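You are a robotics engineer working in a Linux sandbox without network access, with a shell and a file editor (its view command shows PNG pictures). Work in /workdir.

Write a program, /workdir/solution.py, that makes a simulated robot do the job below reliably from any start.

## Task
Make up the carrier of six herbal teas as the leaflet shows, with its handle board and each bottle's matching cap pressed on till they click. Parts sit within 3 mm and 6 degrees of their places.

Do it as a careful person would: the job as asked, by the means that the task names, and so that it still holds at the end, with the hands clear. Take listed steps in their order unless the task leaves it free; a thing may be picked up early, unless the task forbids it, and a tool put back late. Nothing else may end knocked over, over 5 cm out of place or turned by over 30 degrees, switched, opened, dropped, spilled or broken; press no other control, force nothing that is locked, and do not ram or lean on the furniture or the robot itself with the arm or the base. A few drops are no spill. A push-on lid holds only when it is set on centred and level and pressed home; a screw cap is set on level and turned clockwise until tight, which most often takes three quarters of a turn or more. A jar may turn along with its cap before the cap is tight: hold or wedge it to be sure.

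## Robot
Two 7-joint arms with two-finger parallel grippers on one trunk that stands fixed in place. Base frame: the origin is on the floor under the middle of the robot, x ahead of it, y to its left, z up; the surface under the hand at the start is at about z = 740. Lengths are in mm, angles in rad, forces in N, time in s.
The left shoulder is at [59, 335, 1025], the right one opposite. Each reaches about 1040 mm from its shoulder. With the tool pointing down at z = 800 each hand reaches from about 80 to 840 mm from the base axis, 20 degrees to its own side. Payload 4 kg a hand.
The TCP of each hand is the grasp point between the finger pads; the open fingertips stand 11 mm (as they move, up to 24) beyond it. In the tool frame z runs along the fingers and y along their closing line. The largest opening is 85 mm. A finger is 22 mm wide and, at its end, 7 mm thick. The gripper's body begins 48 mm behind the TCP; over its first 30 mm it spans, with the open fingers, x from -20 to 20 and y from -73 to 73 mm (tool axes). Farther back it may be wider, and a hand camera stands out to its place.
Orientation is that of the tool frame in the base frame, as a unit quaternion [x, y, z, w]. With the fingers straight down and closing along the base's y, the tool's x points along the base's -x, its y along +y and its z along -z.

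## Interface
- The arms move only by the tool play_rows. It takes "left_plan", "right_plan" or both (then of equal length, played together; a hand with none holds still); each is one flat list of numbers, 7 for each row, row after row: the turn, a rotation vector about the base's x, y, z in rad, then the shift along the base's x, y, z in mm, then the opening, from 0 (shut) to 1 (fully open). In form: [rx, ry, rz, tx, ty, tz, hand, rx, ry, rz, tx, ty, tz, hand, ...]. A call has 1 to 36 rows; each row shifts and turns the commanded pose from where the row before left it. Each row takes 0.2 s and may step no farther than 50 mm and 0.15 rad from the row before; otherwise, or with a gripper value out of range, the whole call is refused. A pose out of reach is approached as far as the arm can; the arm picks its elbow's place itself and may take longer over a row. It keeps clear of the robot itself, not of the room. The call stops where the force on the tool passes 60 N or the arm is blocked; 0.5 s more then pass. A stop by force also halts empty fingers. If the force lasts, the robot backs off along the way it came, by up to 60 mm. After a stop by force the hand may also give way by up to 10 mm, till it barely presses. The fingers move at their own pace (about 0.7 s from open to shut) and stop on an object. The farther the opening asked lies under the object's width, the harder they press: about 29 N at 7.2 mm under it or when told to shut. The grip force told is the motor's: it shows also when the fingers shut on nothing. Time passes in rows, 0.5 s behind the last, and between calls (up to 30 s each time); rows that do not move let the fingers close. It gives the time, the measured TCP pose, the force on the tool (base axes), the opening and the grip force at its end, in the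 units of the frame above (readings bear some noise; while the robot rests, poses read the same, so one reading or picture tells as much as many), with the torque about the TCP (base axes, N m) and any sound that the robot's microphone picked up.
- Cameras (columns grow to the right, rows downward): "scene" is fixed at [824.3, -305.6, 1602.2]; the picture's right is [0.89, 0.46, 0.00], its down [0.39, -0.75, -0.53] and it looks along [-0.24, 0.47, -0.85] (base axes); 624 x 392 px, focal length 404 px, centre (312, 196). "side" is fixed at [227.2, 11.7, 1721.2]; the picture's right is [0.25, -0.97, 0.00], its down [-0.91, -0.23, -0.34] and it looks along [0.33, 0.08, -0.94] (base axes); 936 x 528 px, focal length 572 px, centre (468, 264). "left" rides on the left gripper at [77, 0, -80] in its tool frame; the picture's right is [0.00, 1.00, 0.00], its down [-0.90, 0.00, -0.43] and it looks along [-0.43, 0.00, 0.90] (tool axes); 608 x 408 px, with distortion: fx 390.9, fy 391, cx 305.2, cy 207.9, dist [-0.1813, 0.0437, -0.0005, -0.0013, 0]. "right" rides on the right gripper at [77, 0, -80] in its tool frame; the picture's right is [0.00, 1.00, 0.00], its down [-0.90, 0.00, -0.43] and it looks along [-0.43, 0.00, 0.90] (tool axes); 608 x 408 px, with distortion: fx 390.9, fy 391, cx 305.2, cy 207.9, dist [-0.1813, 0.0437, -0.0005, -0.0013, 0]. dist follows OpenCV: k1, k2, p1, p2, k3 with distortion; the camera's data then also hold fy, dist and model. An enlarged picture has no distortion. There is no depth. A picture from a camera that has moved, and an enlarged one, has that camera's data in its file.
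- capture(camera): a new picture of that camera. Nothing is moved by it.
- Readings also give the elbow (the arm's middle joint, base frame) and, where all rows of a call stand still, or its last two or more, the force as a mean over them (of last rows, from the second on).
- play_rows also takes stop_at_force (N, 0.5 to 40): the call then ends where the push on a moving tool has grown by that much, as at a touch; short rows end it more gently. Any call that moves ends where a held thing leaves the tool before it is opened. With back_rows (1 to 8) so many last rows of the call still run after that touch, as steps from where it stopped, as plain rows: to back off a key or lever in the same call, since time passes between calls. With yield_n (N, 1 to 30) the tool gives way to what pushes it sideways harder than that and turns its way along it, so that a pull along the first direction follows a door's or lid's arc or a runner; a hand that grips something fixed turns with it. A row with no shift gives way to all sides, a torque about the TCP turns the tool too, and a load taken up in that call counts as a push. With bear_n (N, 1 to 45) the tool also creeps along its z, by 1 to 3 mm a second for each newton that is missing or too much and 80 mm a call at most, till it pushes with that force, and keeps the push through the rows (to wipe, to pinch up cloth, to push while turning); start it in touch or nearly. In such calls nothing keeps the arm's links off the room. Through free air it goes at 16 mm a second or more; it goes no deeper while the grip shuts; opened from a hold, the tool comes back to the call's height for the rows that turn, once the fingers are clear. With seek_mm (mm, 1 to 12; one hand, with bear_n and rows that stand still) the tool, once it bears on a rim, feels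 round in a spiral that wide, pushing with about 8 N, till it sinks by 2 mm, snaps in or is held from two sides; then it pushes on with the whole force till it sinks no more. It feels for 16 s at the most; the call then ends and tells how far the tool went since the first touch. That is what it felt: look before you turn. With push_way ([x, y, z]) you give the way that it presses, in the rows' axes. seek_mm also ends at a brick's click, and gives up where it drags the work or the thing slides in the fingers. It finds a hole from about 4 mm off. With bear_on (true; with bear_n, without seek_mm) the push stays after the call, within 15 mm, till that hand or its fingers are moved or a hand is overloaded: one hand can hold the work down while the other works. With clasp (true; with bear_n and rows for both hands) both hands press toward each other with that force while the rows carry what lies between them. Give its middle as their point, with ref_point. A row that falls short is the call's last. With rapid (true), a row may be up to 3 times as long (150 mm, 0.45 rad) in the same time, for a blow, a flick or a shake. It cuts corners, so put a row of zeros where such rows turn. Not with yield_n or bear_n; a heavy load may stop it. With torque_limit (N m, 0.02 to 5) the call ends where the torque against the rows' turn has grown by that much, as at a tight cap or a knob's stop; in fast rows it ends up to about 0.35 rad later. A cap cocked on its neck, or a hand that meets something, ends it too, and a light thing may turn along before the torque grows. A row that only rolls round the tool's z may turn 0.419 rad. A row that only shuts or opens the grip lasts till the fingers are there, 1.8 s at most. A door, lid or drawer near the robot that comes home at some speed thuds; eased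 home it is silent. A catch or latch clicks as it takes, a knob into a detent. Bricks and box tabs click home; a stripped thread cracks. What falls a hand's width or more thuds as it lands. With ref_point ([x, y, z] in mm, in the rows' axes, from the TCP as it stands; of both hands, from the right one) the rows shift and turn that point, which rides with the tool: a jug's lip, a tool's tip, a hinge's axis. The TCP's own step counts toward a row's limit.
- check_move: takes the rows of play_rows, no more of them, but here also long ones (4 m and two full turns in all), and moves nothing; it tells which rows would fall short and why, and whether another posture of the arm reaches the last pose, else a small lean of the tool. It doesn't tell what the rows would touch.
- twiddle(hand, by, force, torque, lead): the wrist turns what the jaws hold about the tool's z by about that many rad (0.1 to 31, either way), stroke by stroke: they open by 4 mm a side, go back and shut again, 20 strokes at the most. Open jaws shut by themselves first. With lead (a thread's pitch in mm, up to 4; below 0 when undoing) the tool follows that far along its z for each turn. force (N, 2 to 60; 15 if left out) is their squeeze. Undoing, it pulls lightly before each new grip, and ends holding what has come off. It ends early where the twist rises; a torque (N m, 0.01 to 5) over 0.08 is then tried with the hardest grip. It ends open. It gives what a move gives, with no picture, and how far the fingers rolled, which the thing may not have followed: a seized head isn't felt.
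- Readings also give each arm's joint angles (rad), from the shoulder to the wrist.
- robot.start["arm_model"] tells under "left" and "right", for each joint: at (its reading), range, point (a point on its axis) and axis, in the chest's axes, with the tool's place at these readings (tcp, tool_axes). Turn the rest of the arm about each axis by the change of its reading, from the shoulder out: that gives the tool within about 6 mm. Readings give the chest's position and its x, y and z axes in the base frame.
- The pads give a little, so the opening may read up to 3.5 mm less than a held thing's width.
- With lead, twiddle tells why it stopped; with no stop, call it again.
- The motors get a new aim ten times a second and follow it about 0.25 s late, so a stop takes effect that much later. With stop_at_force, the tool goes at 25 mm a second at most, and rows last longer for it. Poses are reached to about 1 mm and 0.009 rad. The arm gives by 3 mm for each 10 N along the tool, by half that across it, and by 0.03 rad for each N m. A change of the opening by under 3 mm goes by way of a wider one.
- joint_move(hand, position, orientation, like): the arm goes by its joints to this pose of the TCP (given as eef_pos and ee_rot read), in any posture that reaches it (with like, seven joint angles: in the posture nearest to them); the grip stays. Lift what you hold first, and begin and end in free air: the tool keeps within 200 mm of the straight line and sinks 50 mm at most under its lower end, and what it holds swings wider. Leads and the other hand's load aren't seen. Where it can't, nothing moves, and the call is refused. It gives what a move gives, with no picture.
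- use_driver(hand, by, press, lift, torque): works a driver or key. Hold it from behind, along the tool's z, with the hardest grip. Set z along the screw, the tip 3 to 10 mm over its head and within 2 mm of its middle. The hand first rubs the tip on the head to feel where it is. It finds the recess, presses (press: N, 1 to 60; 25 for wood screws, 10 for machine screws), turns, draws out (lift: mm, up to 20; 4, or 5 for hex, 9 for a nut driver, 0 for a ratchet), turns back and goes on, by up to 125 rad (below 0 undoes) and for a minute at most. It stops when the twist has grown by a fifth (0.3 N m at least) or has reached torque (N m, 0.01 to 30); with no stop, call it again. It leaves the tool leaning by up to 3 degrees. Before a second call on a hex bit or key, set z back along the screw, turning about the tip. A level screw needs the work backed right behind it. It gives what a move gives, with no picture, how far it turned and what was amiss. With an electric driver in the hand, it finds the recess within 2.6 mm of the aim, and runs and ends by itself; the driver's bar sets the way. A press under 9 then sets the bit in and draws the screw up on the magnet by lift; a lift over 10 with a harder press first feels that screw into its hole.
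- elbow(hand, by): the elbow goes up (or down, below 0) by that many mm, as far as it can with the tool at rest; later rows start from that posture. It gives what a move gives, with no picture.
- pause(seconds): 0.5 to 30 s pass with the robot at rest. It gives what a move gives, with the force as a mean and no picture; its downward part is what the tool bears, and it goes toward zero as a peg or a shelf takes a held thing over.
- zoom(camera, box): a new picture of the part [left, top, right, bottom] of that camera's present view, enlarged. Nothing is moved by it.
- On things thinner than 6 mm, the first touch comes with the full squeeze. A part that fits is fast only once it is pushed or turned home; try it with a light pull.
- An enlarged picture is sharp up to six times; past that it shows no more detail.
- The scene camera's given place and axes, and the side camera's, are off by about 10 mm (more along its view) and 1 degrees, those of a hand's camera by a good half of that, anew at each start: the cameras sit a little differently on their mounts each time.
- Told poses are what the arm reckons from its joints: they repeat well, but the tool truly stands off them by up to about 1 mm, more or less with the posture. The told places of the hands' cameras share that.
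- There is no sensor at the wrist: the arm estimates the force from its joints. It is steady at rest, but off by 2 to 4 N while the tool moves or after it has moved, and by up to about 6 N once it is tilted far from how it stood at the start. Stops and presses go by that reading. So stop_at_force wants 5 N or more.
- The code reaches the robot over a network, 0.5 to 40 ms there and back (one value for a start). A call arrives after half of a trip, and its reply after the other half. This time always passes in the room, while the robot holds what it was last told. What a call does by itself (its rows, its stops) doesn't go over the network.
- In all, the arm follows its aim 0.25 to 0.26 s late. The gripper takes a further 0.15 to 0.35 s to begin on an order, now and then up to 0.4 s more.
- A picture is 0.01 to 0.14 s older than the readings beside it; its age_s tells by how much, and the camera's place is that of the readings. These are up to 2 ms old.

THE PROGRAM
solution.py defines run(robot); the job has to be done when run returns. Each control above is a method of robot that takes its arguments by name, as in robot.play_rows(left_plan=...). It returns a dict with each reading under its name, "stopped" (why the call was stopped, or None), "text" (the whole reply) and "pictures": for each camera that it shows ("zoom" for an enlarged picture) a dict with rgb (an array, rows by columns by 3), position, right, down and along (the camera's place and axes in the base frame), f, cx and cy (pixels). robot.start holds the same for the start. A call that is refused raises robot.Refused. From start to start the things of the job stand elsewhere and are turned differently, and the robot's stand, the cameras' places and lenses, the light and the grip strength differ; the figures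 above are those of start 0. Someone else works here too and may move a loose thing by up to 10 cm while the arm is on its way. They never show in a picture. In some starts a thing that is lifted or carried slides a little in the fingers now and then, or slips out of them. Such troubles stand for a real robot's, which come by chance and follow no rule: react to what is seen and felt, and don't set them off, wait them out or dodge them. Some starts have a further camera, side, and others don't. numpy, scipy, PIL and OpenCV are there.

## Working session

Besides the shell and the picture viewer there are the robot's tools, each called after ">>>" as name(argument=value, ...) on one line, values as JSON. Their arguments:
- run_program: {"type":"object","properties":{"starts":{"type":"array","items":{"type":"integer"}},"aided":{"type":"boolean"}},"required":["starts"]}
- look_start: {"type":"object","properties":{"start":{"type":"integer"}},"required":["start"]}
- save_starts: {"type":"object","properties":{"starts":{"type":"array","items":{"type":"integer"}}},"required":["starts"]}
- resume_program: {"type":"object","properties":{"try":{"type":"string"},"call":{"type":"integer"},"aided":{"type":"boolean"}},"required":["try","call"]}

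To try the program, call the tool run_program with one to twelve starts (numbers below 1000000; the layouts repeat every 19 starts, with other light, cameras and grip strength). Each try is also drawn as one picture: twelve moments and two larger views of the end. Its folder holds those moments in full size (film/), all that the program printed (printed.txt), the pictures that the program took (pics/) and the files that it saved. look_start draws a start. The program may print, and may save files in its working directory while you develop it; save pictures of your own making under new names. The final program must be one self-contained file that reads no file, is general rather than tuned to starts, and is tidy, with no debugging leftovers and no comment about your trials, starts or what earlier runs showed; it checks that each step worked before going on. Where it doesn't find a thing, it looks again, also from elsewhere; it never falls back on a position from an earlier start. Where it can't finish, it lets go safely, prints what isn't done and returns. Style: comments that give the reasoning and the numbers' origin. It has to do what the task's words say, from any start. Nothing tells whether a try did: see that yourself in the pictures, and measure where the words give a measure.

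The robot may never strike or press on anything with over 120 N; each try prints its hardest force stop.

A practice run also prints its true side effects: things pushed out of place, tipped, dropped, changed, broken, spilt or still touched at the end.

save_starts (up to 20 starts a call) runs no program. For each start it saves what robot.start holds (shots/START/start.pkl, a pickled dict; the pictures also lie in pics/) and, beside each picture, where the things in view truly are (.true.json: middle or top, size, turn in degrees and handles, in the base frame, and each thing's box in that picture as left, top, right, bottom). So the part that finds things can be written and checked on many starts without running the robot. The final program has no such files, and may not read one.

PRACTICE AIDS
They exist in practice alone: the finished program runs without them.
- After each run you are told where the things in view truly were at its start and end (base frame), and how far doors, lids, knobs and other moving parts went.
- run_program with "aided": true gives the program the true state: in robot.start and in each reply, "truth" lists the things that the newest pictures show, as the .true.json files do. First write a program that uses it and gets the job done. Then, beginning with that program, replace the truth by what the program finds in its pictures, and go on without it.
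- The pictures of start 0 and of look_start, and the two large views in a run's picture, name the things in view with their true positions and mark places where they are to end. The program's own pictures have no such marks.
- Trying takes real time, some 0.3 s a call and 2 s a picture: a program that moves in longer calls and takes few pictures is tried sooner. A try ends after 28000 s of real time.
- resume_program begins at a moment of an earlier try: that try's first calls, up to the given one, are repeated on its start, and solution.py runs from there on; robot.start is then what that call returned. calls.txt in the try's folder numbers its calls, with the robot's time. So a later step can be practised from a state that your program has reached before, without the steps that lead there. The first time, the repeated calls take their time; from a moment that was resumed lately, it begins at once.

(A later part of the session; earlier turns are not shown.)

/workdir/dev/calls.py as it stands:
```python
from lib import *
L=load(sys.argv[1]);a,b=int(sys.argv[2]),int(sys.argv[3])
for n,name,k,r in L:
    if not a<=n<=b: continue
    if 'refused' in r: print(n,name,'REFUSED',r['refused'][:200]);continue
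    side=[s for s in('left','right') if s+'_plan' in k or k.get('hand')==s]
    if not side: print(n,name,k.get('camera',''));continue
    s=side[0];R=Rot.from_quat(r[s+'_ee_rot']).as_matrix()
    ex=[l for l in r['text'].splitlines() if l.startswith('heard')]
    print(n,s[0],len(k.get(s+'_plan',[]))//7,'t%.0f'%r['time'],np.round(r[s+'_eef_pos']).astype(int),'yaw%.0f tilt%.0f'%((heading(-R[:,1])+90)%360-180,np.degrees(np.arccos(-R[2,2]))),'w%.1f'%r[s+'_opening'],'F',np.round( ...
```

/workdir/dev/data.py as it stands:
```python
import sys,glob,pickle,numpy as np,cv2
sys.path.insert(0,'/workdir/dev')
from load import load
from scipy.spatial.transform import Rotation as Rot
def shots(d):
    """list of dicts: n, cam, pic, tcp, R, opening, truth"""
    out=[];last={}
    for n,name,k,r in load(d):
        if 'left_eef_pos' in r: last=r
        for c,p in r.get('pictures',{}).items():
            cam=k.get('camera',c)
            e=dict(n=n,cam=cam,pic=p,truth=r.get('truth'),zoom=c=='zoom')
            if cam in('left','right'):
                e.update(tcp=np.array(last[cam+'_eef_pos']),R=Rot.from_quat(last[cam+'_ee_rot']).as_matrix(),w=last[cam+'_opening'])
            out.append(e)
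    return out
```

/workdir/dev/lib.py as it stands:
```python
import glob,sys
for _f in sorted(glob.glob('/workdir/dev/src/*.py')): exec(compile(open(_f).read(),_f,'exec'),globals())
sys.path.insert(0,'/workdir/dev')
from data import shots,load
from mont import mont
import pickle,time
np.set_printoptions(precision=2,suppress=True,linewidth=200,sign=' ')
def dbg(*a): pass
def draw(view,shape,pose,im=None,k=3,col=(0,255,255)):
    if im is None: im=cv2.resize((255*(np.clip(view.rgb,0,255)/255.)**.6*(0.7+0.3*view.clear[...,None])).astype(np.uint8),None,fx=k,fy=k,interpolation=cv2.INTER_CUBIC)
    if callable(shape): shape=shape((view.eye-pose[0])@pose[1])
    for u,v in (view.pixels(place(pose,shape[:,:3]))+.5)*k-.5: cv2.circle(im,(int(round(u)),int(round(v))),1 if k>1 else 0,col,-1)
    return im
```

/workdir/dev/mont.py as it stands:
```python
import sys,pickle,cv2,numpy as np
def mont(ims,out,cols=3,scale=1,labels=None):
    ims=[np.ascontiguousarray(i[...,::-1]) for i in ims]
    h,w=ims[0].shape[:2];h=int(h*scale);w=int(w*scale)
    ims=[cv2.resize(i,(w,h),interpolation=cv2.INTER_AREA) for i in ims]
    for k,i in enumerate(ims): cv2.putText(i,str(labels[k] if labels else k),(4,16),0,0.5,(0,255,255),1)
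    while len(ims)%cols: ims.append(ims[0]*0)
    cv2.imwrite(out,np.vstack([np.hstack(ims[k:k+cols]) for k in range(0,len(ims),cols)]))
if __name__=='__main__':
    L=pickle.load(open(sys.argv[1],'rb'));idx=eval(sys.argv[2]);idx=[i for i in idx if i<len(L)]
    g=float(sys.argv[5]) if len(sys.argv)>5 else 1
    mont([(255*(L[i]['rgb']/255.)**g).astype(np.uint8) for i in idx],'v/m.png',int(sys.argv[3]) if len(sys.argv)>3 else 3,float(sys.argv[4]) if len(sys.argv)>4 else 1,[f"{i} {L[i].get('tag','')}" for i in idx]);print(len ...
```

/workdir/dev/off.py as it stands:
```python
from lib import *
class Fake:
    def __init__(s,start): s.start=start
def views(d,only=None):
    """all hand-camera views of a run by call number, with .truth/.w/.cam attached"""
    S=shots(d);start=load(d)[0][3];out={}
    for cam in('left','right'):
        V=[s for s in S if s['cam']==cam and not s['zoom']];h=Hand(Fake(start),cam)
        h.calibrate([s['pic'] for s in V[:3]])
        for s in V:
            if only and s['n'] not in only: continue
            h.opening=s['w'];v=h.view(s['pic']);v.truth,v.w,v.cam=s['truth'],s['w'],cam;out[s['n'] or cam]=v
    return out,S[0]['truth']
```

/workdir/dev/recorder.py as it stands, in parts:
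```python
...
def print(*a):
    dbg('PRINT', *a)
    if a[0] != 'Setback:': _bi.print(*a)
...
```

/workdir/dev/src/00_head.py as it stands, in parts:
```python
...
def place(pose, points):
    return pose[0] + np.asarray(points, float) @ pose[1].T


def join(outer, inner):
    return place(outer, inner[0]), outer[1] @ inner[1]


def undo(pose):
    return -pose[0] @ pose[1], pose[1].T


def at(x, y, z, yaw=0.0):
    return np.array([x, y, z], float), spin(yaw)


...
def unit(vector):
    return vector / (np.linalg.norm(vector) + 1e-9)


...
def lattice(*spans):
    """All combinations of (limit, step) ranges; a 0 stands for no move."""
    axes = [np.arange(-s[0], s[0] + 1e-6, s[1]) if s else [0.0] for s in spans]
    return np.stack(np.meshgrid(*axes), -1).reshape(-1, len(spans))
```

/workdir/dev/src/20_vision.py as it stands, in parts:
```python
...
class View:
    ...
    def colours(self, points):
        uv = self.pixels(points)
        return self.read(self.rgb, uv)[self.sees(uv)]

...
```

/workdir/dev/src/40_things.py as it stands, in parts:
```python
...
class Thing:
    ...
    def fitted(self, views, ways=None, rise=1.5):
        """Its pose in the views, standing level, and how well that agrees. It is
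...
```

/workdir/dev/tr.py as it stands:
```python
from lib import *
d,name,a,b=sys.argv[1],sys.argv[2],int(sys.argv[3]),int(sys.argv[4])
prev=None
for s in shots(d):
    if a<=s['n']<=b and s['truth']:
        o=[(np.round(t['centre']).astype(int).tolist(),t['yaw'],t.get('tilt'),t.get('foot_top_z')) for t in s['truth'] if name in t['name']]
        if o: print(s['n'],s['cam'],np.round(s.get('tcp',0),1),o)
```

```bash
cd /workdir && grep -n "handle\|lowered\|carrier " runs/017_start63/log.txt | tail -60 | cut -c1-170; cd dev; python tr.py ../runs/017_start63 handle 300 900 | tail -50 | cut -c1-160
```

```text
483:[1373] handle? [572.66 -78.12 741.49] 0.4988344988344988
484:[1373] survey [685.13 116.99 740.66] -8.328839333756443 [('yellow bottle', [726.0, 406.0, 740.0]), ('yellow bottle', [452.0, 231.0, 741.0]), ('red bottle', [630.0, 42
490:[1386] handle? [572.09 -78.53 740.61] 0.5462068965517242
491:[1386] handle? [572.08 -78.53 740.65] 0.5420689655172414
492:[1386] survey [685.04 116.8  740.64] -8.327885295341483 [('red bottle', [630.0, 420.0, 741.0]), ('yellow bottle', [725.0, 406.0, 742.0]), ('yellow bottle', [452.0, 23
493:[1387] take handle [572.09 -78.53 740.61] cost 4.7 yaw -14 put 82 tilt 40
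496:[1390] spot handle [572.34 -79.17 740.9 ] [ 0.26 -0.65  0.28] 0.66
497:[1392] settle handle [-0.34 -0.04 -0.02] 0.70
498:[1396] settle handle [-0.32 -0.62 -0.17] 1.00
500:[1399] carrier [684.72 116.88 739.52] -8.18 [-0.32  0.08 -1.12] 0.96
501:[1402] carrier [684.86 116.92 738.43] -8.06 [ 0.15  0.04 -1.09] 0.96
502:[1404] lowered 36.7 False stopped in row 25 (right hand): the force on the t
503:[1408] carrier [684.72 116.78 738.52] -8.18 [-0.14 -0.14  0.09] 0.95
504:[1410] lowered 36.7 False stopped in row 24 (right hand): the force on the t
505:[1414] carrier [684.65 116.92 738.49] -8.11 [-0.08  0.14 -0.02] 0.97
506:[1416] lowered 36.3 False stopped in row 25 (right hand): the force on the t
507:[1420] carrier [684.32 116.94 738.78] -8.18 [-0.33  0.02  0.29] 0.96
508:[1422] lowered 36.4 False stopped in row 25 (right hand): the force on the t
509:[1426] carrier [684.28 116.91 738.72] -8.18 [-0.04 -0.03 -0.06] 0.94
510:[1428] lowered 67.8 False stopped in row 13 (right hand): the force on the t
511:[1432] carrier [684.46 116.8  738.52] -8.17 [ 0.19 -0.11 -0.19] 0.96
512:[1434] lowered 36.2 False stopped in row 25 (right hand): the force on the t
513:[1438] carrier [684.61 117.03 738.84] -8.17 [0.14 0.23 0.32] 0.96
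514:[1440] lowered 36.4 False stopped in row 24 (right hand): the force on the t
515:[1444] carrier [684.6  117.02 738.51] -8.15 [-0.01 -0.01 -0.33] 0.95
516:[1446] lowered 36.7 False stopped in row 24 (right hand): the force on the t
517:[1448] PRINT Setback: the handle does not go in
518:[1451] set_down handle [435.  55. 740.] 135.0
524:[1472] handle? [433.63  53.68 739.43] 0.575
525:[1472] survey [685.04 116.45 740.48] -8.419195297750715 [('yellow bottle', [725.0, 406.0, 740.0]), ('red bottle', [630.0, 420.0, 741.0]), ('green bottle', [550.0, 247
526:[1473] take handle [433.63  53.68 739.43] cost 5.0 yaw -44 put 82 tilt 40
530:[1476] spot handle [433.97  52.83 739.49] [ 0.33 -0.85  0.06] 0.60
531:[1478] settle handle [ 0.35 -0.52 -0.15] 0.86
532:[1482] settle handle [-0.47 -0.45 -0.19] 1.00
534:[1485] carrier [684.68 116.78 739.54] -8.26 [-0.36  0.33 -0.93] 0.94
535:[1488] carrier [684.33 116.66 738.86] -8.16 [-0.36 -0.12 -0.69] 0.97
536:[1490] lowered 35.0 False stopped in row 25 (right hand): the force on the t
537:[1494] carrier [684.64 116.57 738.61] -8.16 [ 0.31 -0.09 -0.25] 0.98
538:[1496] lowered 35.4 False stopped in row 25 (right hand): the force on the t
539:[1500] carrier [684.53 116.54 738.78] -8.20 [-0.12 -0.02  0.17] 0.98
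540:[1502] lowered 35.1 False stopped in row 24 (right hand): the force on the t
541:[1506] carrier [684.69 116.67 738.62] -8.20 [ 0.16  0.13 -0.16] 0.98
542:[1508] lowered 35.1 False stopped in row 25 (right hand): the force on the t
543:[1512] carrier [684.68 116.61 738.57] -8.16 [-0.01 -0.06 -0.04] 0.96
544:[1514] lowered 65.8 False stopped in row 13 (right hand): the force on the t
545:[1518] carrier [684.79 116.74 738.84] -8.14 [0.12 0.13 0.26] 0.94
546:[1520] lowered 52.4 False stopped in row 20 (right hand): the force on the t
547:[1524] carrier [684.55 116.76 738.82] -8.19 [-0.25  0.02 -0.02] 0.95
548:[1526] lowered 34.6 False stopped in row 25 (right hand): the force on the t
549:[1530] carrier [684.48 116.73 738.66] -8.15 [-0.07 -0.03 -0.16] 0.96
550:[1532] lowered 35.2 False stopped in row 25 (right hand): the force on the t
551:[1534] PRINT Setback: the handle does not go in
552:[1537] set_down handle [570. -80. 740.] -15.000000000000002
559:[1558] handle? [570.2  -78.04 740.99] 0.5170731707317073
560:[1558] handle? [570.19 -77.98 741.12] 0.5170731707317073
561:[1558] survey [684.71 116.64 740.58] -8.402318402133144 [('yellow bottle', [725.0, 406.0, 739.0]), ('red bottle', [629.0, 420.0, 742.0]), ('yellow bottle', [452.0, 23
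567:[1572] handle? [569.34 -77.87 740.95] 0.5285714285714286
568:[1572] handle? [569.38 -77.88 741.  ] 0.5142857142857142
569:[1572] survey [684.64 116.66 740.72] -8.319009537441522 [('red bottle', [629.0, 420.0, 742.0]), ('yellow bottle', [725.0, 405.0, 741.0]), ('green bottle', [470.0, 362
570:[1579] PRINT Not done: 1 handle, 2 yellow bottle, 2 red bottle, 2 green bottle, 2 yellow cap, 2 red cap, 2 green cap
676 right [ 443.1 -193.4  913.1] [([448, -202, 825], -59.0, 0, [740.0, 910.0])]
679 right [  684.4     0.2  1002.3] [([686, 10, 914], 82.0, 0, [829.0, 999.0])]
682 right [  684.2   110.4  1001.7] [([685, 120, 913], 82.0, 0, [828.0, 999.0])]
688 right [  684.3   109.8  1002.5] [([685, 119, 914], 82.0, 0, [829.0, 999.0])]
694 right [  683.6   109.7  1001.6] [([685, 118, 913], 82.0, 1, [827.0, 999.0])]
700 right [  684.    109.   1001.9] [([685, 118, 914], 82.0, 1, [828.0, 1000.0])]
706 right [  684.1   108.8  1001.2] [([685, 117, 913], 82.0, 1, [827.0, 999.0])]
712 right [  683.9   109.6  1001.7] [([685, 118, 913], 82.0, 1, [828.0, 999.0])]
718 right [  683.3   109.5  1001.1] [([684, 118, 913], 82.0, 1, [827.0, 999.0])]
724 right [  683.9   109.3  1000.7] [([685, 118, 912], 82.0, 1, [826.0, 999.0])]
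742 left [  531.4   309.2  1055.6] [([510, -33, 825], -45.0, 0, [740.0, 910.0])]
744 left [  663.8   309.9  1045.4] [([510, -33, 825], -45.0, 0, [740.0, 910.0])]
746 left [  663.3    78.7  1045.5] [([510, -33, 825], -45.0, 0, [740.0, 910.0])]
748 left [ 663.8 -101.1 1044.6] [([510, -33, 825], -45.0, 0, [740.0, 910.0])]
750 left [ 532.   -60.5 1056.2] [([510, -33, 825], -45.0, 0, [740.0, 910.0])]
752 left [  515.9   128.3  1052.9] [([510, -33, 825], -45.0, 0, [740.0, 910.0])]
754 left [  442.4   228.6  1070.4] [([510, -33, 825], -45.0, 0, [740.0, 910.0])]
756 left [  591.6   389.1  1049.3] [([510, -33, 825], -45.0, 0, [740.0, 910.0])]
758 left [  726.7   199.4  1041.5] [([510, -33, 825], -45.0, 0, [740.0, 910.0])]
761 left [ 707.2  -20.1 1041.8] [([510, -33, 825], -45.0, 0, [740.0, 910.0])]
763 left [ 586.8 -151.  1052. ] [([510, -33, 825], -45.0, 0, [740.0, 910.0])]
765 left [ 443.1  -80.3 1069.1] [([510, -33, 825], -45.0, 0, [740.0, 910.0])]
768 right [502.6 -25.8 973. ] [([510, -33, 825], -45.0, 0, [740.0, 910.0])]
770 right [501.5 -24.8 941.2] [([510, -33, 825], -45.0, 0, [740.0, 910.0])]
774 right [502.8 -25.7 912.6] [([510, -33, 825], -45.0, 0, [740.0, 910.0])]
777 right [ 682.8   -2.5 1003. ] [([684, 7, 915], 82.0, 0, [830.0, 1001.0])]
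780 right [  683.1   107.5  1002.2] [([684, 117, 914], 82.0, 0, [829.0, 1000.0])]
786 right [  682.7   107.4  1002. ] [([684, 117, 914], 82.0, 0, [829.0, 1000.0])]
792 right [  683.5   107.7  1001.2] [([685, 117, 914], 82.0, 0, [828.0, 999.0])]
798 right [  683.2   107.7  1002.3] [([684, 117, 914], 82.0, 0, [829.0, 1000.0])]
804 right [  683.3   107.7  1002. ] [([685, 117, 914], 82.0, 0, [829.0, 1000.0])]
810 right [  682.6   107.9  1001.5] [([684, 117, 914], 82.0, 0, [828.0, 999.0])]
816 right [  683.    108.3  1001.4] [([684, 118, 914], 82.0, 0, [828.0, 999.0])]
822 right [  683.3   108.4  1002.2] [([685, 117, 915], 82.0, 1, [828.0, 1001.0])]
840 left [  531.9   308.8  1055.2] [([418, 85, 825], 150.0, 0, [740.0, 910.0])]
842 left [  664.4   309.3  1045.5] [([418, 85, 825], 150.0, 0, [740.0, 910.0])]
844 left [  664.3    78.4  1044.4] [([418, 85, 825], 150.0, 0, [740.0, 910.0])]
846 left [ 664.1 -101.1 1045.3] [([418, 85, 825], 150.0, 0, [740.0, 910.0])]
848 left [ 530.5  -61.2 1056.1] [([418, 85, 825], 150.0, 0, [740.0, 910.0])]
850 left [  516.5   129.6  1052.8] [([418, 85, 825], 150.0, 0, [740.0, 910.0])]
854 right [ 408.5   89.9  971.5] [([418, 85, 825], 150.0, 0, [740.0, 910.0])]
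856 right [ 409.9   89.7  940.1] [([418, 85, 825], 150.0, 0, [740.0, 910.0])]
860 right [ 410.9   89.1  911.1] [([418, 85, 825], 150.0, 0, [740.0, 910.0])]
863 right [ 683.8   -0.7 1005. ] [([685, 7, 919], -98.0, 0, [833.0, 1004.0])]
866 right [  683.8   109.8  1003.3] [([685, 118, 917], -98.0, 0, [832.0, 1003.0])]
872 right [  683.4   109.1  1003.1] [([685, 116, 917], -98.0, 1, [831.0, 1003.0])]
878 right [  683.7   109.1  1002.4] [([685, 117, 916], -98.0, 0, [831.0, 1002.0])]
884 right [  683.7   109.   1002.7] [([685, 117, 917], -98.0, 0, [831.0, 1002.0])]
890 right [  683.6   108.5  1002.4] [([685, 117, 916], -98.0, 0, [831.0, 1001.0])]
896 right [  684.    108.9  1002.4] [([685, 116, 916], -98.0, 1, [830.0, 1002.0])]
```

```bash
cd /workdir/dev; python tr.py ../runs/017_start63 divider 1480 1530 | tail -3 | cut -c1-200; python tr.py ../runs/017_start63 carrier 1480 1530 | tail -1 | cut -c1-200; grep -n "divider\|lowered" ../runs/017_start63/log.txt | grep -v "divider?\|survey\|seek" | head -70 | cut -c1-150
```

```text
1518 right [  683.5   108.7  1002.1] [([680, 88, 781], 172.0, 180, [748.0, 814.0]), ([689, 147, 781], -8.0, 0, [748.0, 814.0])]
1524 right [  683.3   108.7  1001.9] [([680, 88, 781], 172.0, 180, [748.0, 814.0]), ([689, 147, 781], -8.0, 0, [748.0, 814.0])]
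1530 right [  683.4   109.3  1001.9] [([680, 88, 781], 172.0, 180, [748.0, 814.0]), ([688, 147, 781], -8.0, 0, [748.0, 814.0])]
1530 right [  683.4   109.3  1001.9] [([685, 117, 771], -98.0, 0, [740.0, 802.0])]
12:[20] take divider [749.24 -34.71 743.6 ] cost 8.6 yaw -0 put -8 tilt 20
13:[22] spot divider [748.5  -34.49 743.82] [-0.74  0.22  0.22] 0.84
14:[24] settle divider [ 0.04 -0.99  0.03] 0.81
15:[28] settle divider [-0.41 -0.08  0.08] 0.88
16:[29] DROP divider 5 12 [722.6   29.56 901.56]
17:[29] PRINT Setback: the divider has slipped out
41:[70] take divider [747.91 -74.71 746.23] cost 3.1 yaw -0 put -8 tilt 25
43:[72] spot divider [747.73 -74.93 746.05] [-0.18 -0.22 -0.18] 0.83
44:[74] settle divider [ 0.15 -0.35 -0.06] 0.73
45:[78] settle divider [-0.08 -0.2  -0.07] 0.76
48:[85] lowered 1.5 False stopped in row 36 (left hand): the force on the to
49:[89] placed divider [ 0.53 -0.18  0.49] 0.88
50:[89] PRINT Setback: no divider stands ready
69:[138] FOUND divider 0.56 [781.23  35.92 778.32] tilt 89
71:[141] close_on divider [-0.5  -0.5   2.68] 0.64
73:[151] review divider 0.50 [-2.38 -0.42  2.99] [ 1.09 -7.04 -0.32]
74:[153] close_on divider [-1.34  0.64 -0.6 ] 0.48
76:[161] set_down divider [465.  -5. 740.] -29.999999999999996
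77:[162] DROP divider 1 8 [447.53 -59.14 994.17]
78:[162] PRINT Setback: the divider has slipped out
114:[313] FOUND divider 0.54 [677.09  62.49 804.38] tilt 96
115:[313] DRAW left divider [677.09  62.49 809.29] [60. 30.  0.] 18
133:[359] FOUND divider 0.52 [678.05  63.14 806.07] tilt 87
134:[359] DRAW left divider [678.05  63.14 809.81] [-105. -105.    0.] 30
171:[486] FOUND divider 0.58 [513.32 262.89 769.94] tilt 0
174:[490] close_on divider [0.9  1.92 0.01] 0.57
176:[495] set_down divider [450.  85. 740.] -165.0
185:[523] take divider [456.34  87.96 740.76] cost 3.5 yaw 15 put -8 tilt 25
189:[526] spot divider [455.04  87.47 738.29] [-1.31 -0.5  -2.47] 0.85
190:[528] settle divider [-0.24 -0.33 -0.04] 0.82
191:[532] settle divider [-0.07 -0.85  0.17] 0.86
192:[533] DROP divider 3 10 [449.16  85.16 900.76]
193:[533] PRINT Setback: the divider has slipped out
218:[627] FOUND divider 0.73 [455.12  88.1  774.76] tilt 1
226:[646] take divider [455.46  88.53 740.22] cost 3.5 yaw 15 put -8 tilt 25
230:[649] spot divider [454.49  87.88 738.03] [-0.96 -0.65 -2.18] 0.85
231:[651] settle divider [-0.29 -0.46 -0.04] 0.82
232:[655] settle divider [ 0.09 -0.66 -0.03] 0.88
235:[663] lowered -1.8 False 
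236:[667] placed divider [-1.15  0.02  2.59] 0.82
246:[684] lowered 54.8 False stopped in row 18 (right hand): the force on the t
248:[690] lowered 38.0 False stopped in row 25 (right hand): the force on the t
250:[696] lowered 56.4 False stopped in row 19 (right hand): the force on the t
252:[702] lowered 38.1 False stopped in row 24 (right hand): the force on the t
254:[708] lowered 55.3 False stopped in row 19 (right hand): the force on the t
256:[714] lowered 57.2 False stopped in row 19 (right hand): the force on the t
258:[720] lowered 38.3 False stopped in row 24 (right hand): the force on the t
260:[726] lowered 38.2 False stopped in row 24 (right hand): the force on the t
284:[782] lowered 37.4 False stopped in row 24 (right hand): the force on the t
286:[788] lowered 37.5 False stopped in row 23 (right hand): the force on the t
288:[794] lowered 54.6 False stopped in row 19 (right hand): the force on the t
290:[800] lowered 37.5 False stopped in row 24 (right hand): the force on the t
292:[806] lowered 37.8 False stopped in row 24 (right hand): the force on the t
294:[812] lowered 56.5 False stopped in row 19 (right hand): the force on the t
296:[818] lowered 53.3 False stopped in row 20 (right hand): the force on the t
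298:[824] lowered 37.0 False stopped in row 25 (right hand): the force on the t
318:[868] lowered 34.6 False stopped in row 25 (right hand): the force on the t
320:[874] lowered 35.1 False stopped in row 25 (right hand): the force on the t
322:[880] lowered 51.9 False stopped in row 20 (right hand): the force on the t
324:[886] lowered 35.2 False stopped in row 25 (right hand): the force on the t
326:[892] lowered 65.9 False stopped in row 14 (right hand): the force on the t
328:[898] lowered 52.0 False stopped in row 20 (right hand): the force on the t
330:[904] lowered 35.1 False stopped in row 25 (right hand): the force on the t
332:[910] lowered 35.2 False stopped in row 24 (right hand): the force on the t
363:[967] lowered 37.3 False stopped in row 24 (right hand): the force on the t
365:[973] lowered 37.5 False stopped in row 24 (right hand): the force on the t
367:[979] lowered 55.0 False stopped in row 20 (right hand): the force on the t
369:[985] lowered 37.2 False stopped in row 24 (right hand): the force on the t
371:[991] lowered 68.6 False stopped in row 11 (right hand): the force on the t
373:[997] lowered 36.7 False stopped in row 24 (right hand): the force on the t
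```

```bash
cd /workdir/dev; grep -n "divider\|lowered\|handle\|PRINT" ../runs/017_start54/log.txt | grep -v "divider?\|survey\|seek\|handle?" | head -90 | cut -c1-130; python tr.py ../runs/017_start54 divider 1 2000 | tail -1 | cut -c1-200;python tr.py ../runs/017_start63 divider 460 535 | cut -c1-200 | tail -22
```

```text
20:[34] take divider [747.4  -35.25 743.72] cost 9.0 yaw 0 put 6 tilt 25
22:[36] spot divider [747.59 -35.37 742.63] [ 0.2  -0.12 -1.09] 0.95
23:[38] settle divider [ 0.65  0.17 -0.67] 0.88
24:[42] settle divider [ 0.08  0.17 -0.03] 0.85
25:[43] DROP divider 4 11 [717.11  -0.63 900.56]
26:[43] PRINT Setback: the divider has slipped out
47:[75] take divider [755.82 -35.53 743.71] cost 8.4 yaw -0 put 6 tilt 25
49:[77] spot divider [756.3  -36.36 743.43] [ 0.48 -0.83 -0.28] 0.83
50:[79] settle divider [ 0.44  1.4  -0.35] 0.83
51:[83] settle divider [-0.06 -0.1  -0.69] 0.86
56:[92] lowered -0.6 False stopped in row 35 (left hand): the force on the to
57:[96] placed divider [-1.86 -0.42  2.17] 0.80
58:[97] take handle [ 748.08 -115.63  743.37] cost 4.7 yaw -0 put 96 tilt 40
59:[99] spot handle [ 749.59 -114.95  743.21] [ 1.52  0.67 -0.16] 0.79
60:[101] settle handle [ 0.36 -0.2  -0.07] 0.58
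61:[105] settle handle [-0.93  0.47 -0.15] 0.88
63:[107] take divider [747.39 -75.4  743.81] cost 3.3 yaw -0 put 6 tilt 25
64:[109] spot divider [749.13 -75.   743.18] [ 1.74  0.41 -0.63] 0.86
65:[111] settle divider [-1.28 -0.26 -0.4 ] 0.79
66:[115] settle divider [ 0.48 -0.34 -0.49] 0.89
67:[116] DROP divider 3 10 [732.78 -64.06 900.37]
68:[116] PRINT Setback: the divider has slipped out
69:[119] set_down handle [ 615. -200.  740.] -29.999999999999996
71:[122] DROP handle 1 8 [ 608.85 -196.36  963.54]
72:[122] PRINT Setback: the handle has slipped out
89:[167] FOUND handle 0.55 [ 611.4  -198.31  825.29] tilt 0
104:[220] FOUND divider 0.83 [ 748.73 -106.22  759.94] tilt 94
106:[223] close_on divider [0.4  0.71 0.7 ] 0.79
108:[233] review divider 0.71 [0. 0. 0.] [ 0.  0. -0.]
109:[235] close_on divider [-0.64 -0.34  0.76] 0.42
111:[243] set_down divider [420.  55. 740.] -75.0
121:[271] take divider [418.96  53.87 740.64] cost 4.1 yaw -75 put 6 tilt 25
123:[273] spot divider [418.72  54.48 739.8 ] [-0.24  0.61 -0.84] 0.95
124:[275] settle divider [ 0.65  0.13 -0.49] 0.93
125:[279] settle divider [ 0.57 -0.45 -0.24] 0.87
129:[287] lowered -0.5 False stopped in row 36 (left hand): the force on the to
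130:[291] placed divider [-1.41 -0.7   2.65] 0.90
131:[292] take handle [ 612.02 -197.85  740.95] cost 5.0 yaw -29 put 96 tilt 40
134:[295] spot handle [ 612.48 -197.66  742.46] [0.46 0.19 1.51] 0.97
135:[297] settle handle [-1.01  0.21 -0.02] 0.66
136:[301] settle handle [ 0.88  0.71 -0.14] 0.97
140:[310] lowered 57.6 False stopped in row 18 (right hand): the force on the t
142:[316] lowered 56.4 False stopped in row 19 (right hand): the force on the t
144:[322] lowered 56.6 False stopped in row 18 (right hand): the force on the t
146:[328] lowered 56.3 False stopped in row 19 (right hand): the force on the t
148:[334] lowered 55.7 False stopped in row 20 (right hand): the force on the t
150:[340] lowered 55.0 False stopped in row 19 (right hand): the force on the t
152:[346] lowered 56.0 False stopped in row 19 (right hand): the force on the t
154:[352] lowered 55.2 False stopped in row 19 (right hand): the force on the t
155:[354] PRINT Setback: the handle does not go in
156:[357] set_down handle [420. 175. 740.] 105.00000000000001
171:[435] FOUND handle 0.68 [479.32 195.91 778.15] tilt 65
173:[438] close_on handle [2.53 0.46 1.32] 0.56
175:[444] PRINT Setback: a move was stopped: stopped in row 9 (right hand): the arm was blocked (han
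176:[446] PRINT Setback: the arm fell short
177:[449] PRINT Setback: the arm fell short
178:[451] PRINT Setback: the arm fell short
179:[453] PRINT Setback: the arm fell short
180:[455] PRINT Setback: the arm fell short
181:[457] PRINT Setback: the arm fell short
182:[459] PRINT Setback: the arm fell short
183:[461] PRINT Setback: the arm fell short
184:[463] PRINT Setback: the arm fell short
185:[464] PRINT Setback: the arm fell short
186:[464] PRINT Not done: 1 handle, 2 yellow bottle, 2 red bottle, 2 green bottle, 2 yellow cap, 2 red cap, 2 green cap
438 right [ 518.1  211.2  871.9] [([614, 149, 781], 6.0, 0, [748.0, 814.0]), ([620, 90, 781], 6.0, 0, [748.0, 814.0])]
462 left [ 586.9 -150.  1051.9] [([514, 263, 773], 76.0, 180, [740.0, 806.0]), ([690, 146, 781], -8.0, 0, [748.0, 814.0])]
464 left [ 444.   -80.4 1069.8] [([514, 263, 773], 76.0, 180, [740.0, 806.0]), ([690, 146, 781], -8.0, 0, [748.0, 814.0])]
467 left [ 519.9  -42.6 1013.2] [([514, 263, 773], 76.0, 180, [740.0, 806.0]), ([690, 146, 781], -8.0, 0, [748.0, 814.0])]
469 left [ 560.1  -42.9 1012. ] [([514, 263, 773], 76.0, 180, [740.0, 806.0]), ([690, 146, 781], -8.0, 0, [748.0, 814.0])]
471 left [ 519.9   -2.8 1012.4] [([514, 263, 773], 76.0, 180, [740.0, 806.0]), ([690, 146, 781], -8.0, 0, [748.0, 814.0])]
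473 left [ 479.1  -42.5 1012.6] [([514, 263, 773], 76.0, 180, [740.0, 806.0]), ([690, 146, 781], -8.0, 0, [748.0, 814.0])]
475 left [ 520.5  -82.8 1012.4] [([514, 263, 773], 76.0, 180, [740.0, 806.0]), ([690, 146, 781], -8.0, 0, [748.0, 814.0])]
478 left [  466.1   261.1  1012.6] [([514, 263, 773], 76.0, 180, [740.0, 806.0]), ([690, 146, 781], -8.0, 0, [748.0, 814.0])]
480 left [  506.9   261.7  1012.2] [([514, 263, 773], 76.0, 180, [740.0, 806.0]), ([690, 146, 781], -8.0, 0, [748.0, 814.0])]
482 left [  466.6   300.9  1011.7] [([514, 263, 773], 76.0, 180, [740.0, 806.0]), ([690, 146, 781], -8.0, 0, [748.0, 814.0])]
484 left [  425.6   260.8  1012.4] [([514, 263, 773], 76.0, 180, [740.0, 806.0]), ([690, 146, 781], -8.0, 0, [748.0, 814.0])]
486 left [  466.3   220.5  1011.8] [([514, 263, 773], 76.0, 180, [740.0, 806.0]), ([690, 146, 781], -8.0, 0, [748.0, 814.0])]
490 left [ 523.3  298.1  854.1] [([514, 263, 773], 76.0, 180, [740.0, 806.0]), ([690, 146, 781], -8.0, 0, [748.0, 814.0])]
513 left [  531.9   309.5  1056.1] [([456, 87, 773], -165.0, 180, [740.0, 806.0]), ([690, 146, 781], -8.0, 0, [748.0, 814.0])]
515 left [  664.7   309.7  1045.7] [([456, 87, 773], -165.0, 180, [740.0, 806.0]), ([690, 146, 781], -8.0, 0, [748.0, 814.0])]
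517 left [  664.3    78.3  1045.1] [([456, 87, 773], -165.0, 180, [740.0, 806.0]), ([690, 146, 781], -8.0, 0, [748.0, 814.0])]
519 left [ 663.4 -100.9 1045.1] [([456, 87, 773], -165.0, 180, [740.0, 806.0]), ([690, 146, 781], -8.0, 0, [748.0, 814.0])]
521 left [ 531.4  -60.6 1055.9] [([456, 87, 773], -165.0, 180, [740.0, 806.0]), ([690, 146, 781], -8.0, 0, [748.0, 814.0])]
523 left [  516.3   129.2  1053.3] [([456, 87, 773], -165.0, 180, [740.0, 806.0]), ([690, 146, 781], -8.0, 0, [748.0, 814.0])]
526 left [ 451.    85.6  946.9] [([456, 87, 773], -165.0, 180, [740.0, 806.0]), ([690, 146, 781], -8.0, 0, [748.0, 814.0])]
528 left [ 449.4   85.1  834.8] [([456, 87, 773], -165.0, 180, [740.0, 806.0]), ([690, 146, 781], -8.0, 0, [748.0, 814.0])]
532 left [ 449.4   84.   806.6] [([456, 87, 773], -165.0, 180, [740.0, 806.0]), ([690, 146, 781], -8.0, 0, [748.0, 814.0])]
```

```bash
cd /workdir/dev; python tr.py ../runs/017_start54 handle 290 356 | cut -c1-200; python tr.py ../runs/017_start54 carrier 305 309; sed -n 131,155p ../runs/017_start54/log.txt | cut -c1-150; python calls.py ../runs/017_start54 436 450 | cut -c1-260
```

```text
291 left [ 611.5   88.8  882.9] [([613, -199, 825], -29.0, 0, [740.0, 910.0])]
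295 right [ 602.5 -194.5  972.9] [([613, -199, 825], -29.0, 0, [740.0, 910.0])]
297 right [ 603.7 -194.   942.1] [([613, -199, 825], -29.0, 0, [740.0, 910.0])]
301 right [ 603.5 -192.7  913.2] [([613, -198, 825], -29.0, 0, [740.0, 910.0])]
305 right [ 614.9   -0.9 1003.6] [([613, 13, 912], 96.0, 2, [824.0, 1000.0])]
308 right [  616.6   108.9  1003.2] [([615, 123, 912], 96.0, 2, [824.0, 1000.0])]
314 right [  616.9   108.4  1001.9] [([615, 122, 910], 96.0, 2, [822.0, 998.0])]
320 right [  617.    108.6  1002.2] [([615, 123, 910], 96.0, 2, [822.0, 999.0])]
326 right [  617.1   108.4  1001.5] [([615, 123, 910], 96.0, 3, [821.0, 999.0])]
332 right [  616.8   108.8  1001.4] [([615, 124, 910], 96.0, 3, [820.0, 999.0])]
338 right [  617.2   108.9  1001.3] [([615, 125, 910], 96.0, 3, [820.0, 1000.0])]
344 right [  617.5   109.   1001.7] [([616, 125, 910], 96.0, 3, [820.0, 1000.0])]
350 right [  616.3   109.   1001.2] [([615, 125, 910], 96.0, 3, [820.0, 1000.0])]
305 right [ 614.9   -0.9 1003.6] [([616, 119, 771], -84.0, 0, [740.0, 802.0])]
308 right [  616.6   108.9  1003.2] [([616, 119, 771], -84.0, 0, [740.0, 802.0])]
[292] take handle [ 612.02 -197.85  740.95] cost 5.0 yaw -29 put 96 tilt 40
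[294] elbow [ 173.9 -147.9 1386.9] [ 184.1 -170.1 1393.8] [0.941, 0.494, 0.548, 1.782, 0.592, 0.611, -1.443] [-1.47 -0.09  0.13]
[295] bottle? [ 674.6  -172.41  740.08] 0.89 0.51 {'yellow': 0.0, 'red': 0.0, 'green': 0.0, 'wood': 0.0, 'grey': 1.0}
[295] spot handle [ 612.48 -197.66  742.46] [0.46 0.19 1.51] 0.97
[297] settle handle [-1.01  0.21 -0.02] 0.66
[301] settle handle [ 0.88  0.71 -0.14] 0.97
[304] elbow [ 388.9 -387.  1282. ] [ 354.9 -310.1 1323.8] [0.087, 0.784, -0.297, 1.086, -0.508, 1.206, 1.553] [-0.84 -0.29  1.22]
[305] carrier [616.02 119.1  739.45] 6.07 [ 1.35 -0.51  0.24] 0.95
[308] carrier [615.89 118.94 739.13] 6.09 [-0.13 -0.16 -0.33] 0.96
[310] lowered 57.6 False stopped in row 18 (right hand): the force on the t
[314] carrier [615.91 119.02 738.97] 6.08 [ 0.02  0.08 -0.16] 0.98
[316] lowered 56.4 False stopped in row 19 (right hand): the force on the t
[320] carrier [615.77 119.03 738.91] 6.01 [-0.14  0.01 -0.07] 0.98
[322] lowered 56.6 False stopped in row 18 (right hand): the force on the t
[326] carrier [616.12 118.94 739.14] 6.11 [ 0.35 -0.09  0.23] 0.97
[328] lowered 56.3 False stopped in row 19 (right hand): the force on the t
[332] carrier [616.05 119.05 739.07] 6.04 [-0.07  0.12 -0.07] 0.97
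[334] lowered 55.7 False stopped in row 20 (right hand): the force on the t
[338] carrier [616.15 118.97 739.02] 6.09 [ 0.1  -0.08 -0.06] 0.98
[340] lowered 55.0 False stopped in row 19 (right hand): the force on the t
[344] carrier [615.91 119.1  739.08] 6.07 [-0.24  0.13  0.06] 0.98
[346] lowered 56.0 False stopped in row 19 (right hand): the force on the t
[350] carrier [615.98 119.13 739.36] 6.11 [0.07 0.03 0.29] 0.97
[352] lowered 55.2 False stopped in row 19 (right hand): the force on the t
[354] PRINT Setback: the handle does not go in
436 l 5 t730 [  480   321  1030] yaw-0 tilt5 w85.2 F [ 0 -2  1] elb [  154   324  1435] q  
437 r 19 t734 [ 518  211  872] yaw98 tilt25 w28.8 F [-1 -4 -5] elb [ 255  -63 1285] q  
438 capture right
439 r 2 t736 [ 524  213  866] yaw98 tilt25 w28.8 F [-1 -4 -2] elb [ 257  -57 1277] q  
440 r 28 t742 [ 542  217  824] yaw98 tilt25 w28.8 F [ 0 -2  0] elb [ 274  -44 1247] q  
441 r 1 t742 [ 542  217  824] yaw98 tilt25 w28.8 F [ 0 -2  0] elb [ 274  -44 1247] q  
442 r 2 t744 [ 541  217  824] yaw98 tilt25 w18.8 F [-1  0  0] elb [ 274  -44 1247] q  
443 r 9 t746 [ 542  217  850] yaw98 tilt25 w18.8 F [ 0 -2  0] elb [ 271  -51 1258] q  
444 r 36 t749 [ 534  202  878] yaw100 tilt20 w18.8 F [ 0  0 -4] elb [ 280  -36 1230] q  stopped in row 9 (right hand): the arm was blocked (hand on the other 
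445 l 2 t750 [  485   329  1037] yaw1 tilt6 w84.8 F [-1  2  1] elb [  154   327  1435] q  
446 l 4 t751 [  482   327  1067] yaw1 tilt6 w85.2 F [ 0 -1  1] elb [  144   327  1437] q  
447 l 2 t752 [  482   327  1067] yaw1 tilt6 w85.2 F [ 0 -1  1] elb [  144   327  1437] q  
448 l 4 t754 [  479   328  1097] yaw1 tilt6 w85.2 F [ 0 -1  1] elb [  137   328  1439] q  
449 l 3 t754 [  480   326  1079] yaw1 tilt5 w85.2 F [ 1 -2  0] elb [  141   327  1438] q  
450 l 2 t755 [  480   326  1079] yaw1 tilt5 w85.2 F [ 0 -1  1] elb [  141   327  1438] q  
```

```bash
cd /workdir/dev; cat lib.py | head -50; cat > slot.py <<'EOF'
from off import *
import glob
def contrast(views,pose):
    out=[]
    for view in views:
        eye=place(undo(pose),view.eye)-(0,0,33)
        if abs(unit(eye)[1])<0.2: continue
        r=[]
        for z in (np.arange(44,63,2.),np.arange(4,23,2.)):
            a,b,c=(view.colours(place(pose,np.c_[x+0*z,0*z,z])) for x in(-9,0,9))
            if len(a)==len(b)==len(c)==len(z):
                r.append(np.median(np.minimum(np.abs(b-a).sum(1),np.abs(b-c).sum(1))))
        if len(r)==2: out.append(r)
    return np.array(out)
for d in sys.argv[1:]:
    V,_=views(d);ns=[n for n in V if isinstance(n,int)]
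    groups=[];
    for n in ns:
        v=V[n]
        if v.eye[2]>1130 and v.cam=='left':
            if groups and n-groups[-1][-1]<=3: groups[-1].append(n)
            else: groups.append([n])
    for g in groups:
        if len(g)<6: continue
        seen={}
        for n in g:
            for t in V[n].truth or []:
                if 'divider' in t['name'] and t.get('tilt') in(0,180,179,1) and t['centre'][2]<779: seen[tuple(np.round(np.array(t['centre'])/5))]=t
        for t in seen.values():
            c=t['centre'];th=Thing('divider',at(c[0],c[1],c[2]-33,t['yaw']));vs=[V[n] for n in g[:6]]
            pose,ag=th.fitted(vs,lattice((3,1),(3,1),0,0,0,0))
            r=contrast(vs,pose)
            print(d[-11:],g[0],np.round(c),t['tilt'],'%.2f'%ag,' '.join('%d/%d'%tuple(x) for x in r))
EOF
python slot.py ../runs/017_start63 ../runs/017_start54 ../runs/017_start62 ../runs/017_start57 ../runs/017_start58 ../runs/017_start59 2>&1 | grep -v calib
```

```text
import glob,sys
for _f in sorted(glob.glob('/workdir/dev/src/*.py')): exec(compile(open(_f).read(),_f,'exec'),globals())
sys.path.insert(0,'/workdir/dev')
from data import shots,load
from mont import mont
import pickle,time
np.set_printoptions(precision=2,suppress=True,linewidth=200,sign=' ')
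def dbg(*a): pass
def draw(view,shape,pose,im=None,k=3,col=(0,255,255)):
    if im is None: im=cv2.resize((255*(np.clip(view.rgb,0,255)/255.)**.6*(0.7+0.3*view.clear[...,None])).astype(np.uint8),None,fx=k,fy=k,interpolation=cv2.INTER_CUBIC)
    if callable(shape): shape=shape((view.eye-pose[0])@pose[1])
    for u,v in (view.pixels(place(pose,shape[:,:3]))+.5)*k-.5: cv2.circle(im,(int(round(u)),int(round(v))),1 if k>1 else 0,col,-1)
    return im
017_start63 10 [749. -35. 777.] 0 0.85 20/3
017_start63 10 [749. -75. 777.] 0 0.85 33/0
017_start63 37 [749. -75. 777.] 0 0.84 14/2
017_start63 170 [ 514.  263.  773.] 180 0.58 41/19 3/10
017_start63 224 [ 514.  263.  773.] 180 0.80 17/15 3/17
017_start63 325 [ 514.  263.  773.] 180 0.60 21/14 8/12
017_start63 371 [ 514.  263.  773.] 180 0.71 41/18 3/11
017_start63 440 [ 514.  263.  773.] 180 0.71 37/17 5/10
017_start63 513 [ 456.   87.  773.] 180 0.79 1/135 2/23
017_start63 541 [ 455.   88.  773.] 180 0.84 1/123 0/23
017_start63 593 [ 455.   88.  773.] 180 0.84 2/142 0/25
017_start63 635 [ 455.   88.  773.] 180 0.70 1/139 1/24
017_start54 10 [749. -35. 777.] 0 0.80 29/4
017_start54 10 [749. -75. 777.] 0 0.88 40/4
017_start54 51 [757. -35. 777.] 0 0.86 16/3
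017_start54 51 [749. -75. 777.] 0 0.96 45/5
017_start54 260 [ 420.   54.  773.] 0 0.88 260/1 73/3 472/2
017_start62 10 [749. -35. 777.] 0 0.92 31/2
017_start62 10 [749. -75. 777.] 0 0.93 38/4
017_start62 240 [753. -74. 777.] 0 0.87 123/5
017_start62 271 [753. -74. 777.] 0 0.83 126/5
017_start57 10 [749. -35. 777.] 0 0.92 24/2
017_start57 10 [749. -75. 777.] 0 0.95 47/1
017_start57 92 [750. -75. 777.] 1 0.78 33/2
017_start57 198 [750. -75. 777.] 1 0.78 61/3
017_start57 283 [750. -75. 777.] 1 0.75 53/3
017_start57 368 [750. -75. 777.] 1 0.80 70/1
017_start57 406 [750. -75. 777.] 0 0.83 42/2
017_start57 450 [750. -75. 777.] 0 0.83 43/5
017_start57 508 [750. -75. 777.] 0 0.78 62/2
017_start57 563 [750. -75. 777.] 0 0.84 64/2
017_start57 636 [ 750. -172.  773.] 0 0.95 312/1
017_start57 636 [750. -74. 777.] 0 0.91 152/2
017_start57 683 [ 751. -171.  773.] 0 0.96 293/2
017_start58 10 [749. -35. 777.] 0 0.98 27/3
017_start58 10 [749. -75. 777.] 0 0.91 44/2
017_start58 37 [749. -75. 777.] 0 0.93 50/2
017_start58 78 [749. -75. 777.] 0 0.92 188/2
017_start58 131 [749. -75. 777.] 0 0.93 185/5
017_start58 205 [749. -75. 777.] 0 0.94 163/2
017_start58 325 [ 736. -170.  773.] 0 0.92 206/3
017_start58 536 [569. -79. 773.] 0 0.94 456/7
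017_start59 10 [749. -35. 777.] 0 0.98 16/1
017_start59 10 [749. -75. 777.] 0 0.95 35/1
017_start59 39 [749. -75. 777.] 0 0.93 24/2
017_start59 264 [ 419.   85.  773.] 0 0.89 374/1
017_start59 292 [ 420.   85.  773.] 0 0.89 282/1 392/4
017_start59 333 [ 420.   85.  773.] 0 0.90 265/2 370/1
017_start59 360 [ 420.   84.  773.] 0 0.91 319/1 401/2
017_start59 420 [ 433.  132.  773.] 0 0.91 218/1
```

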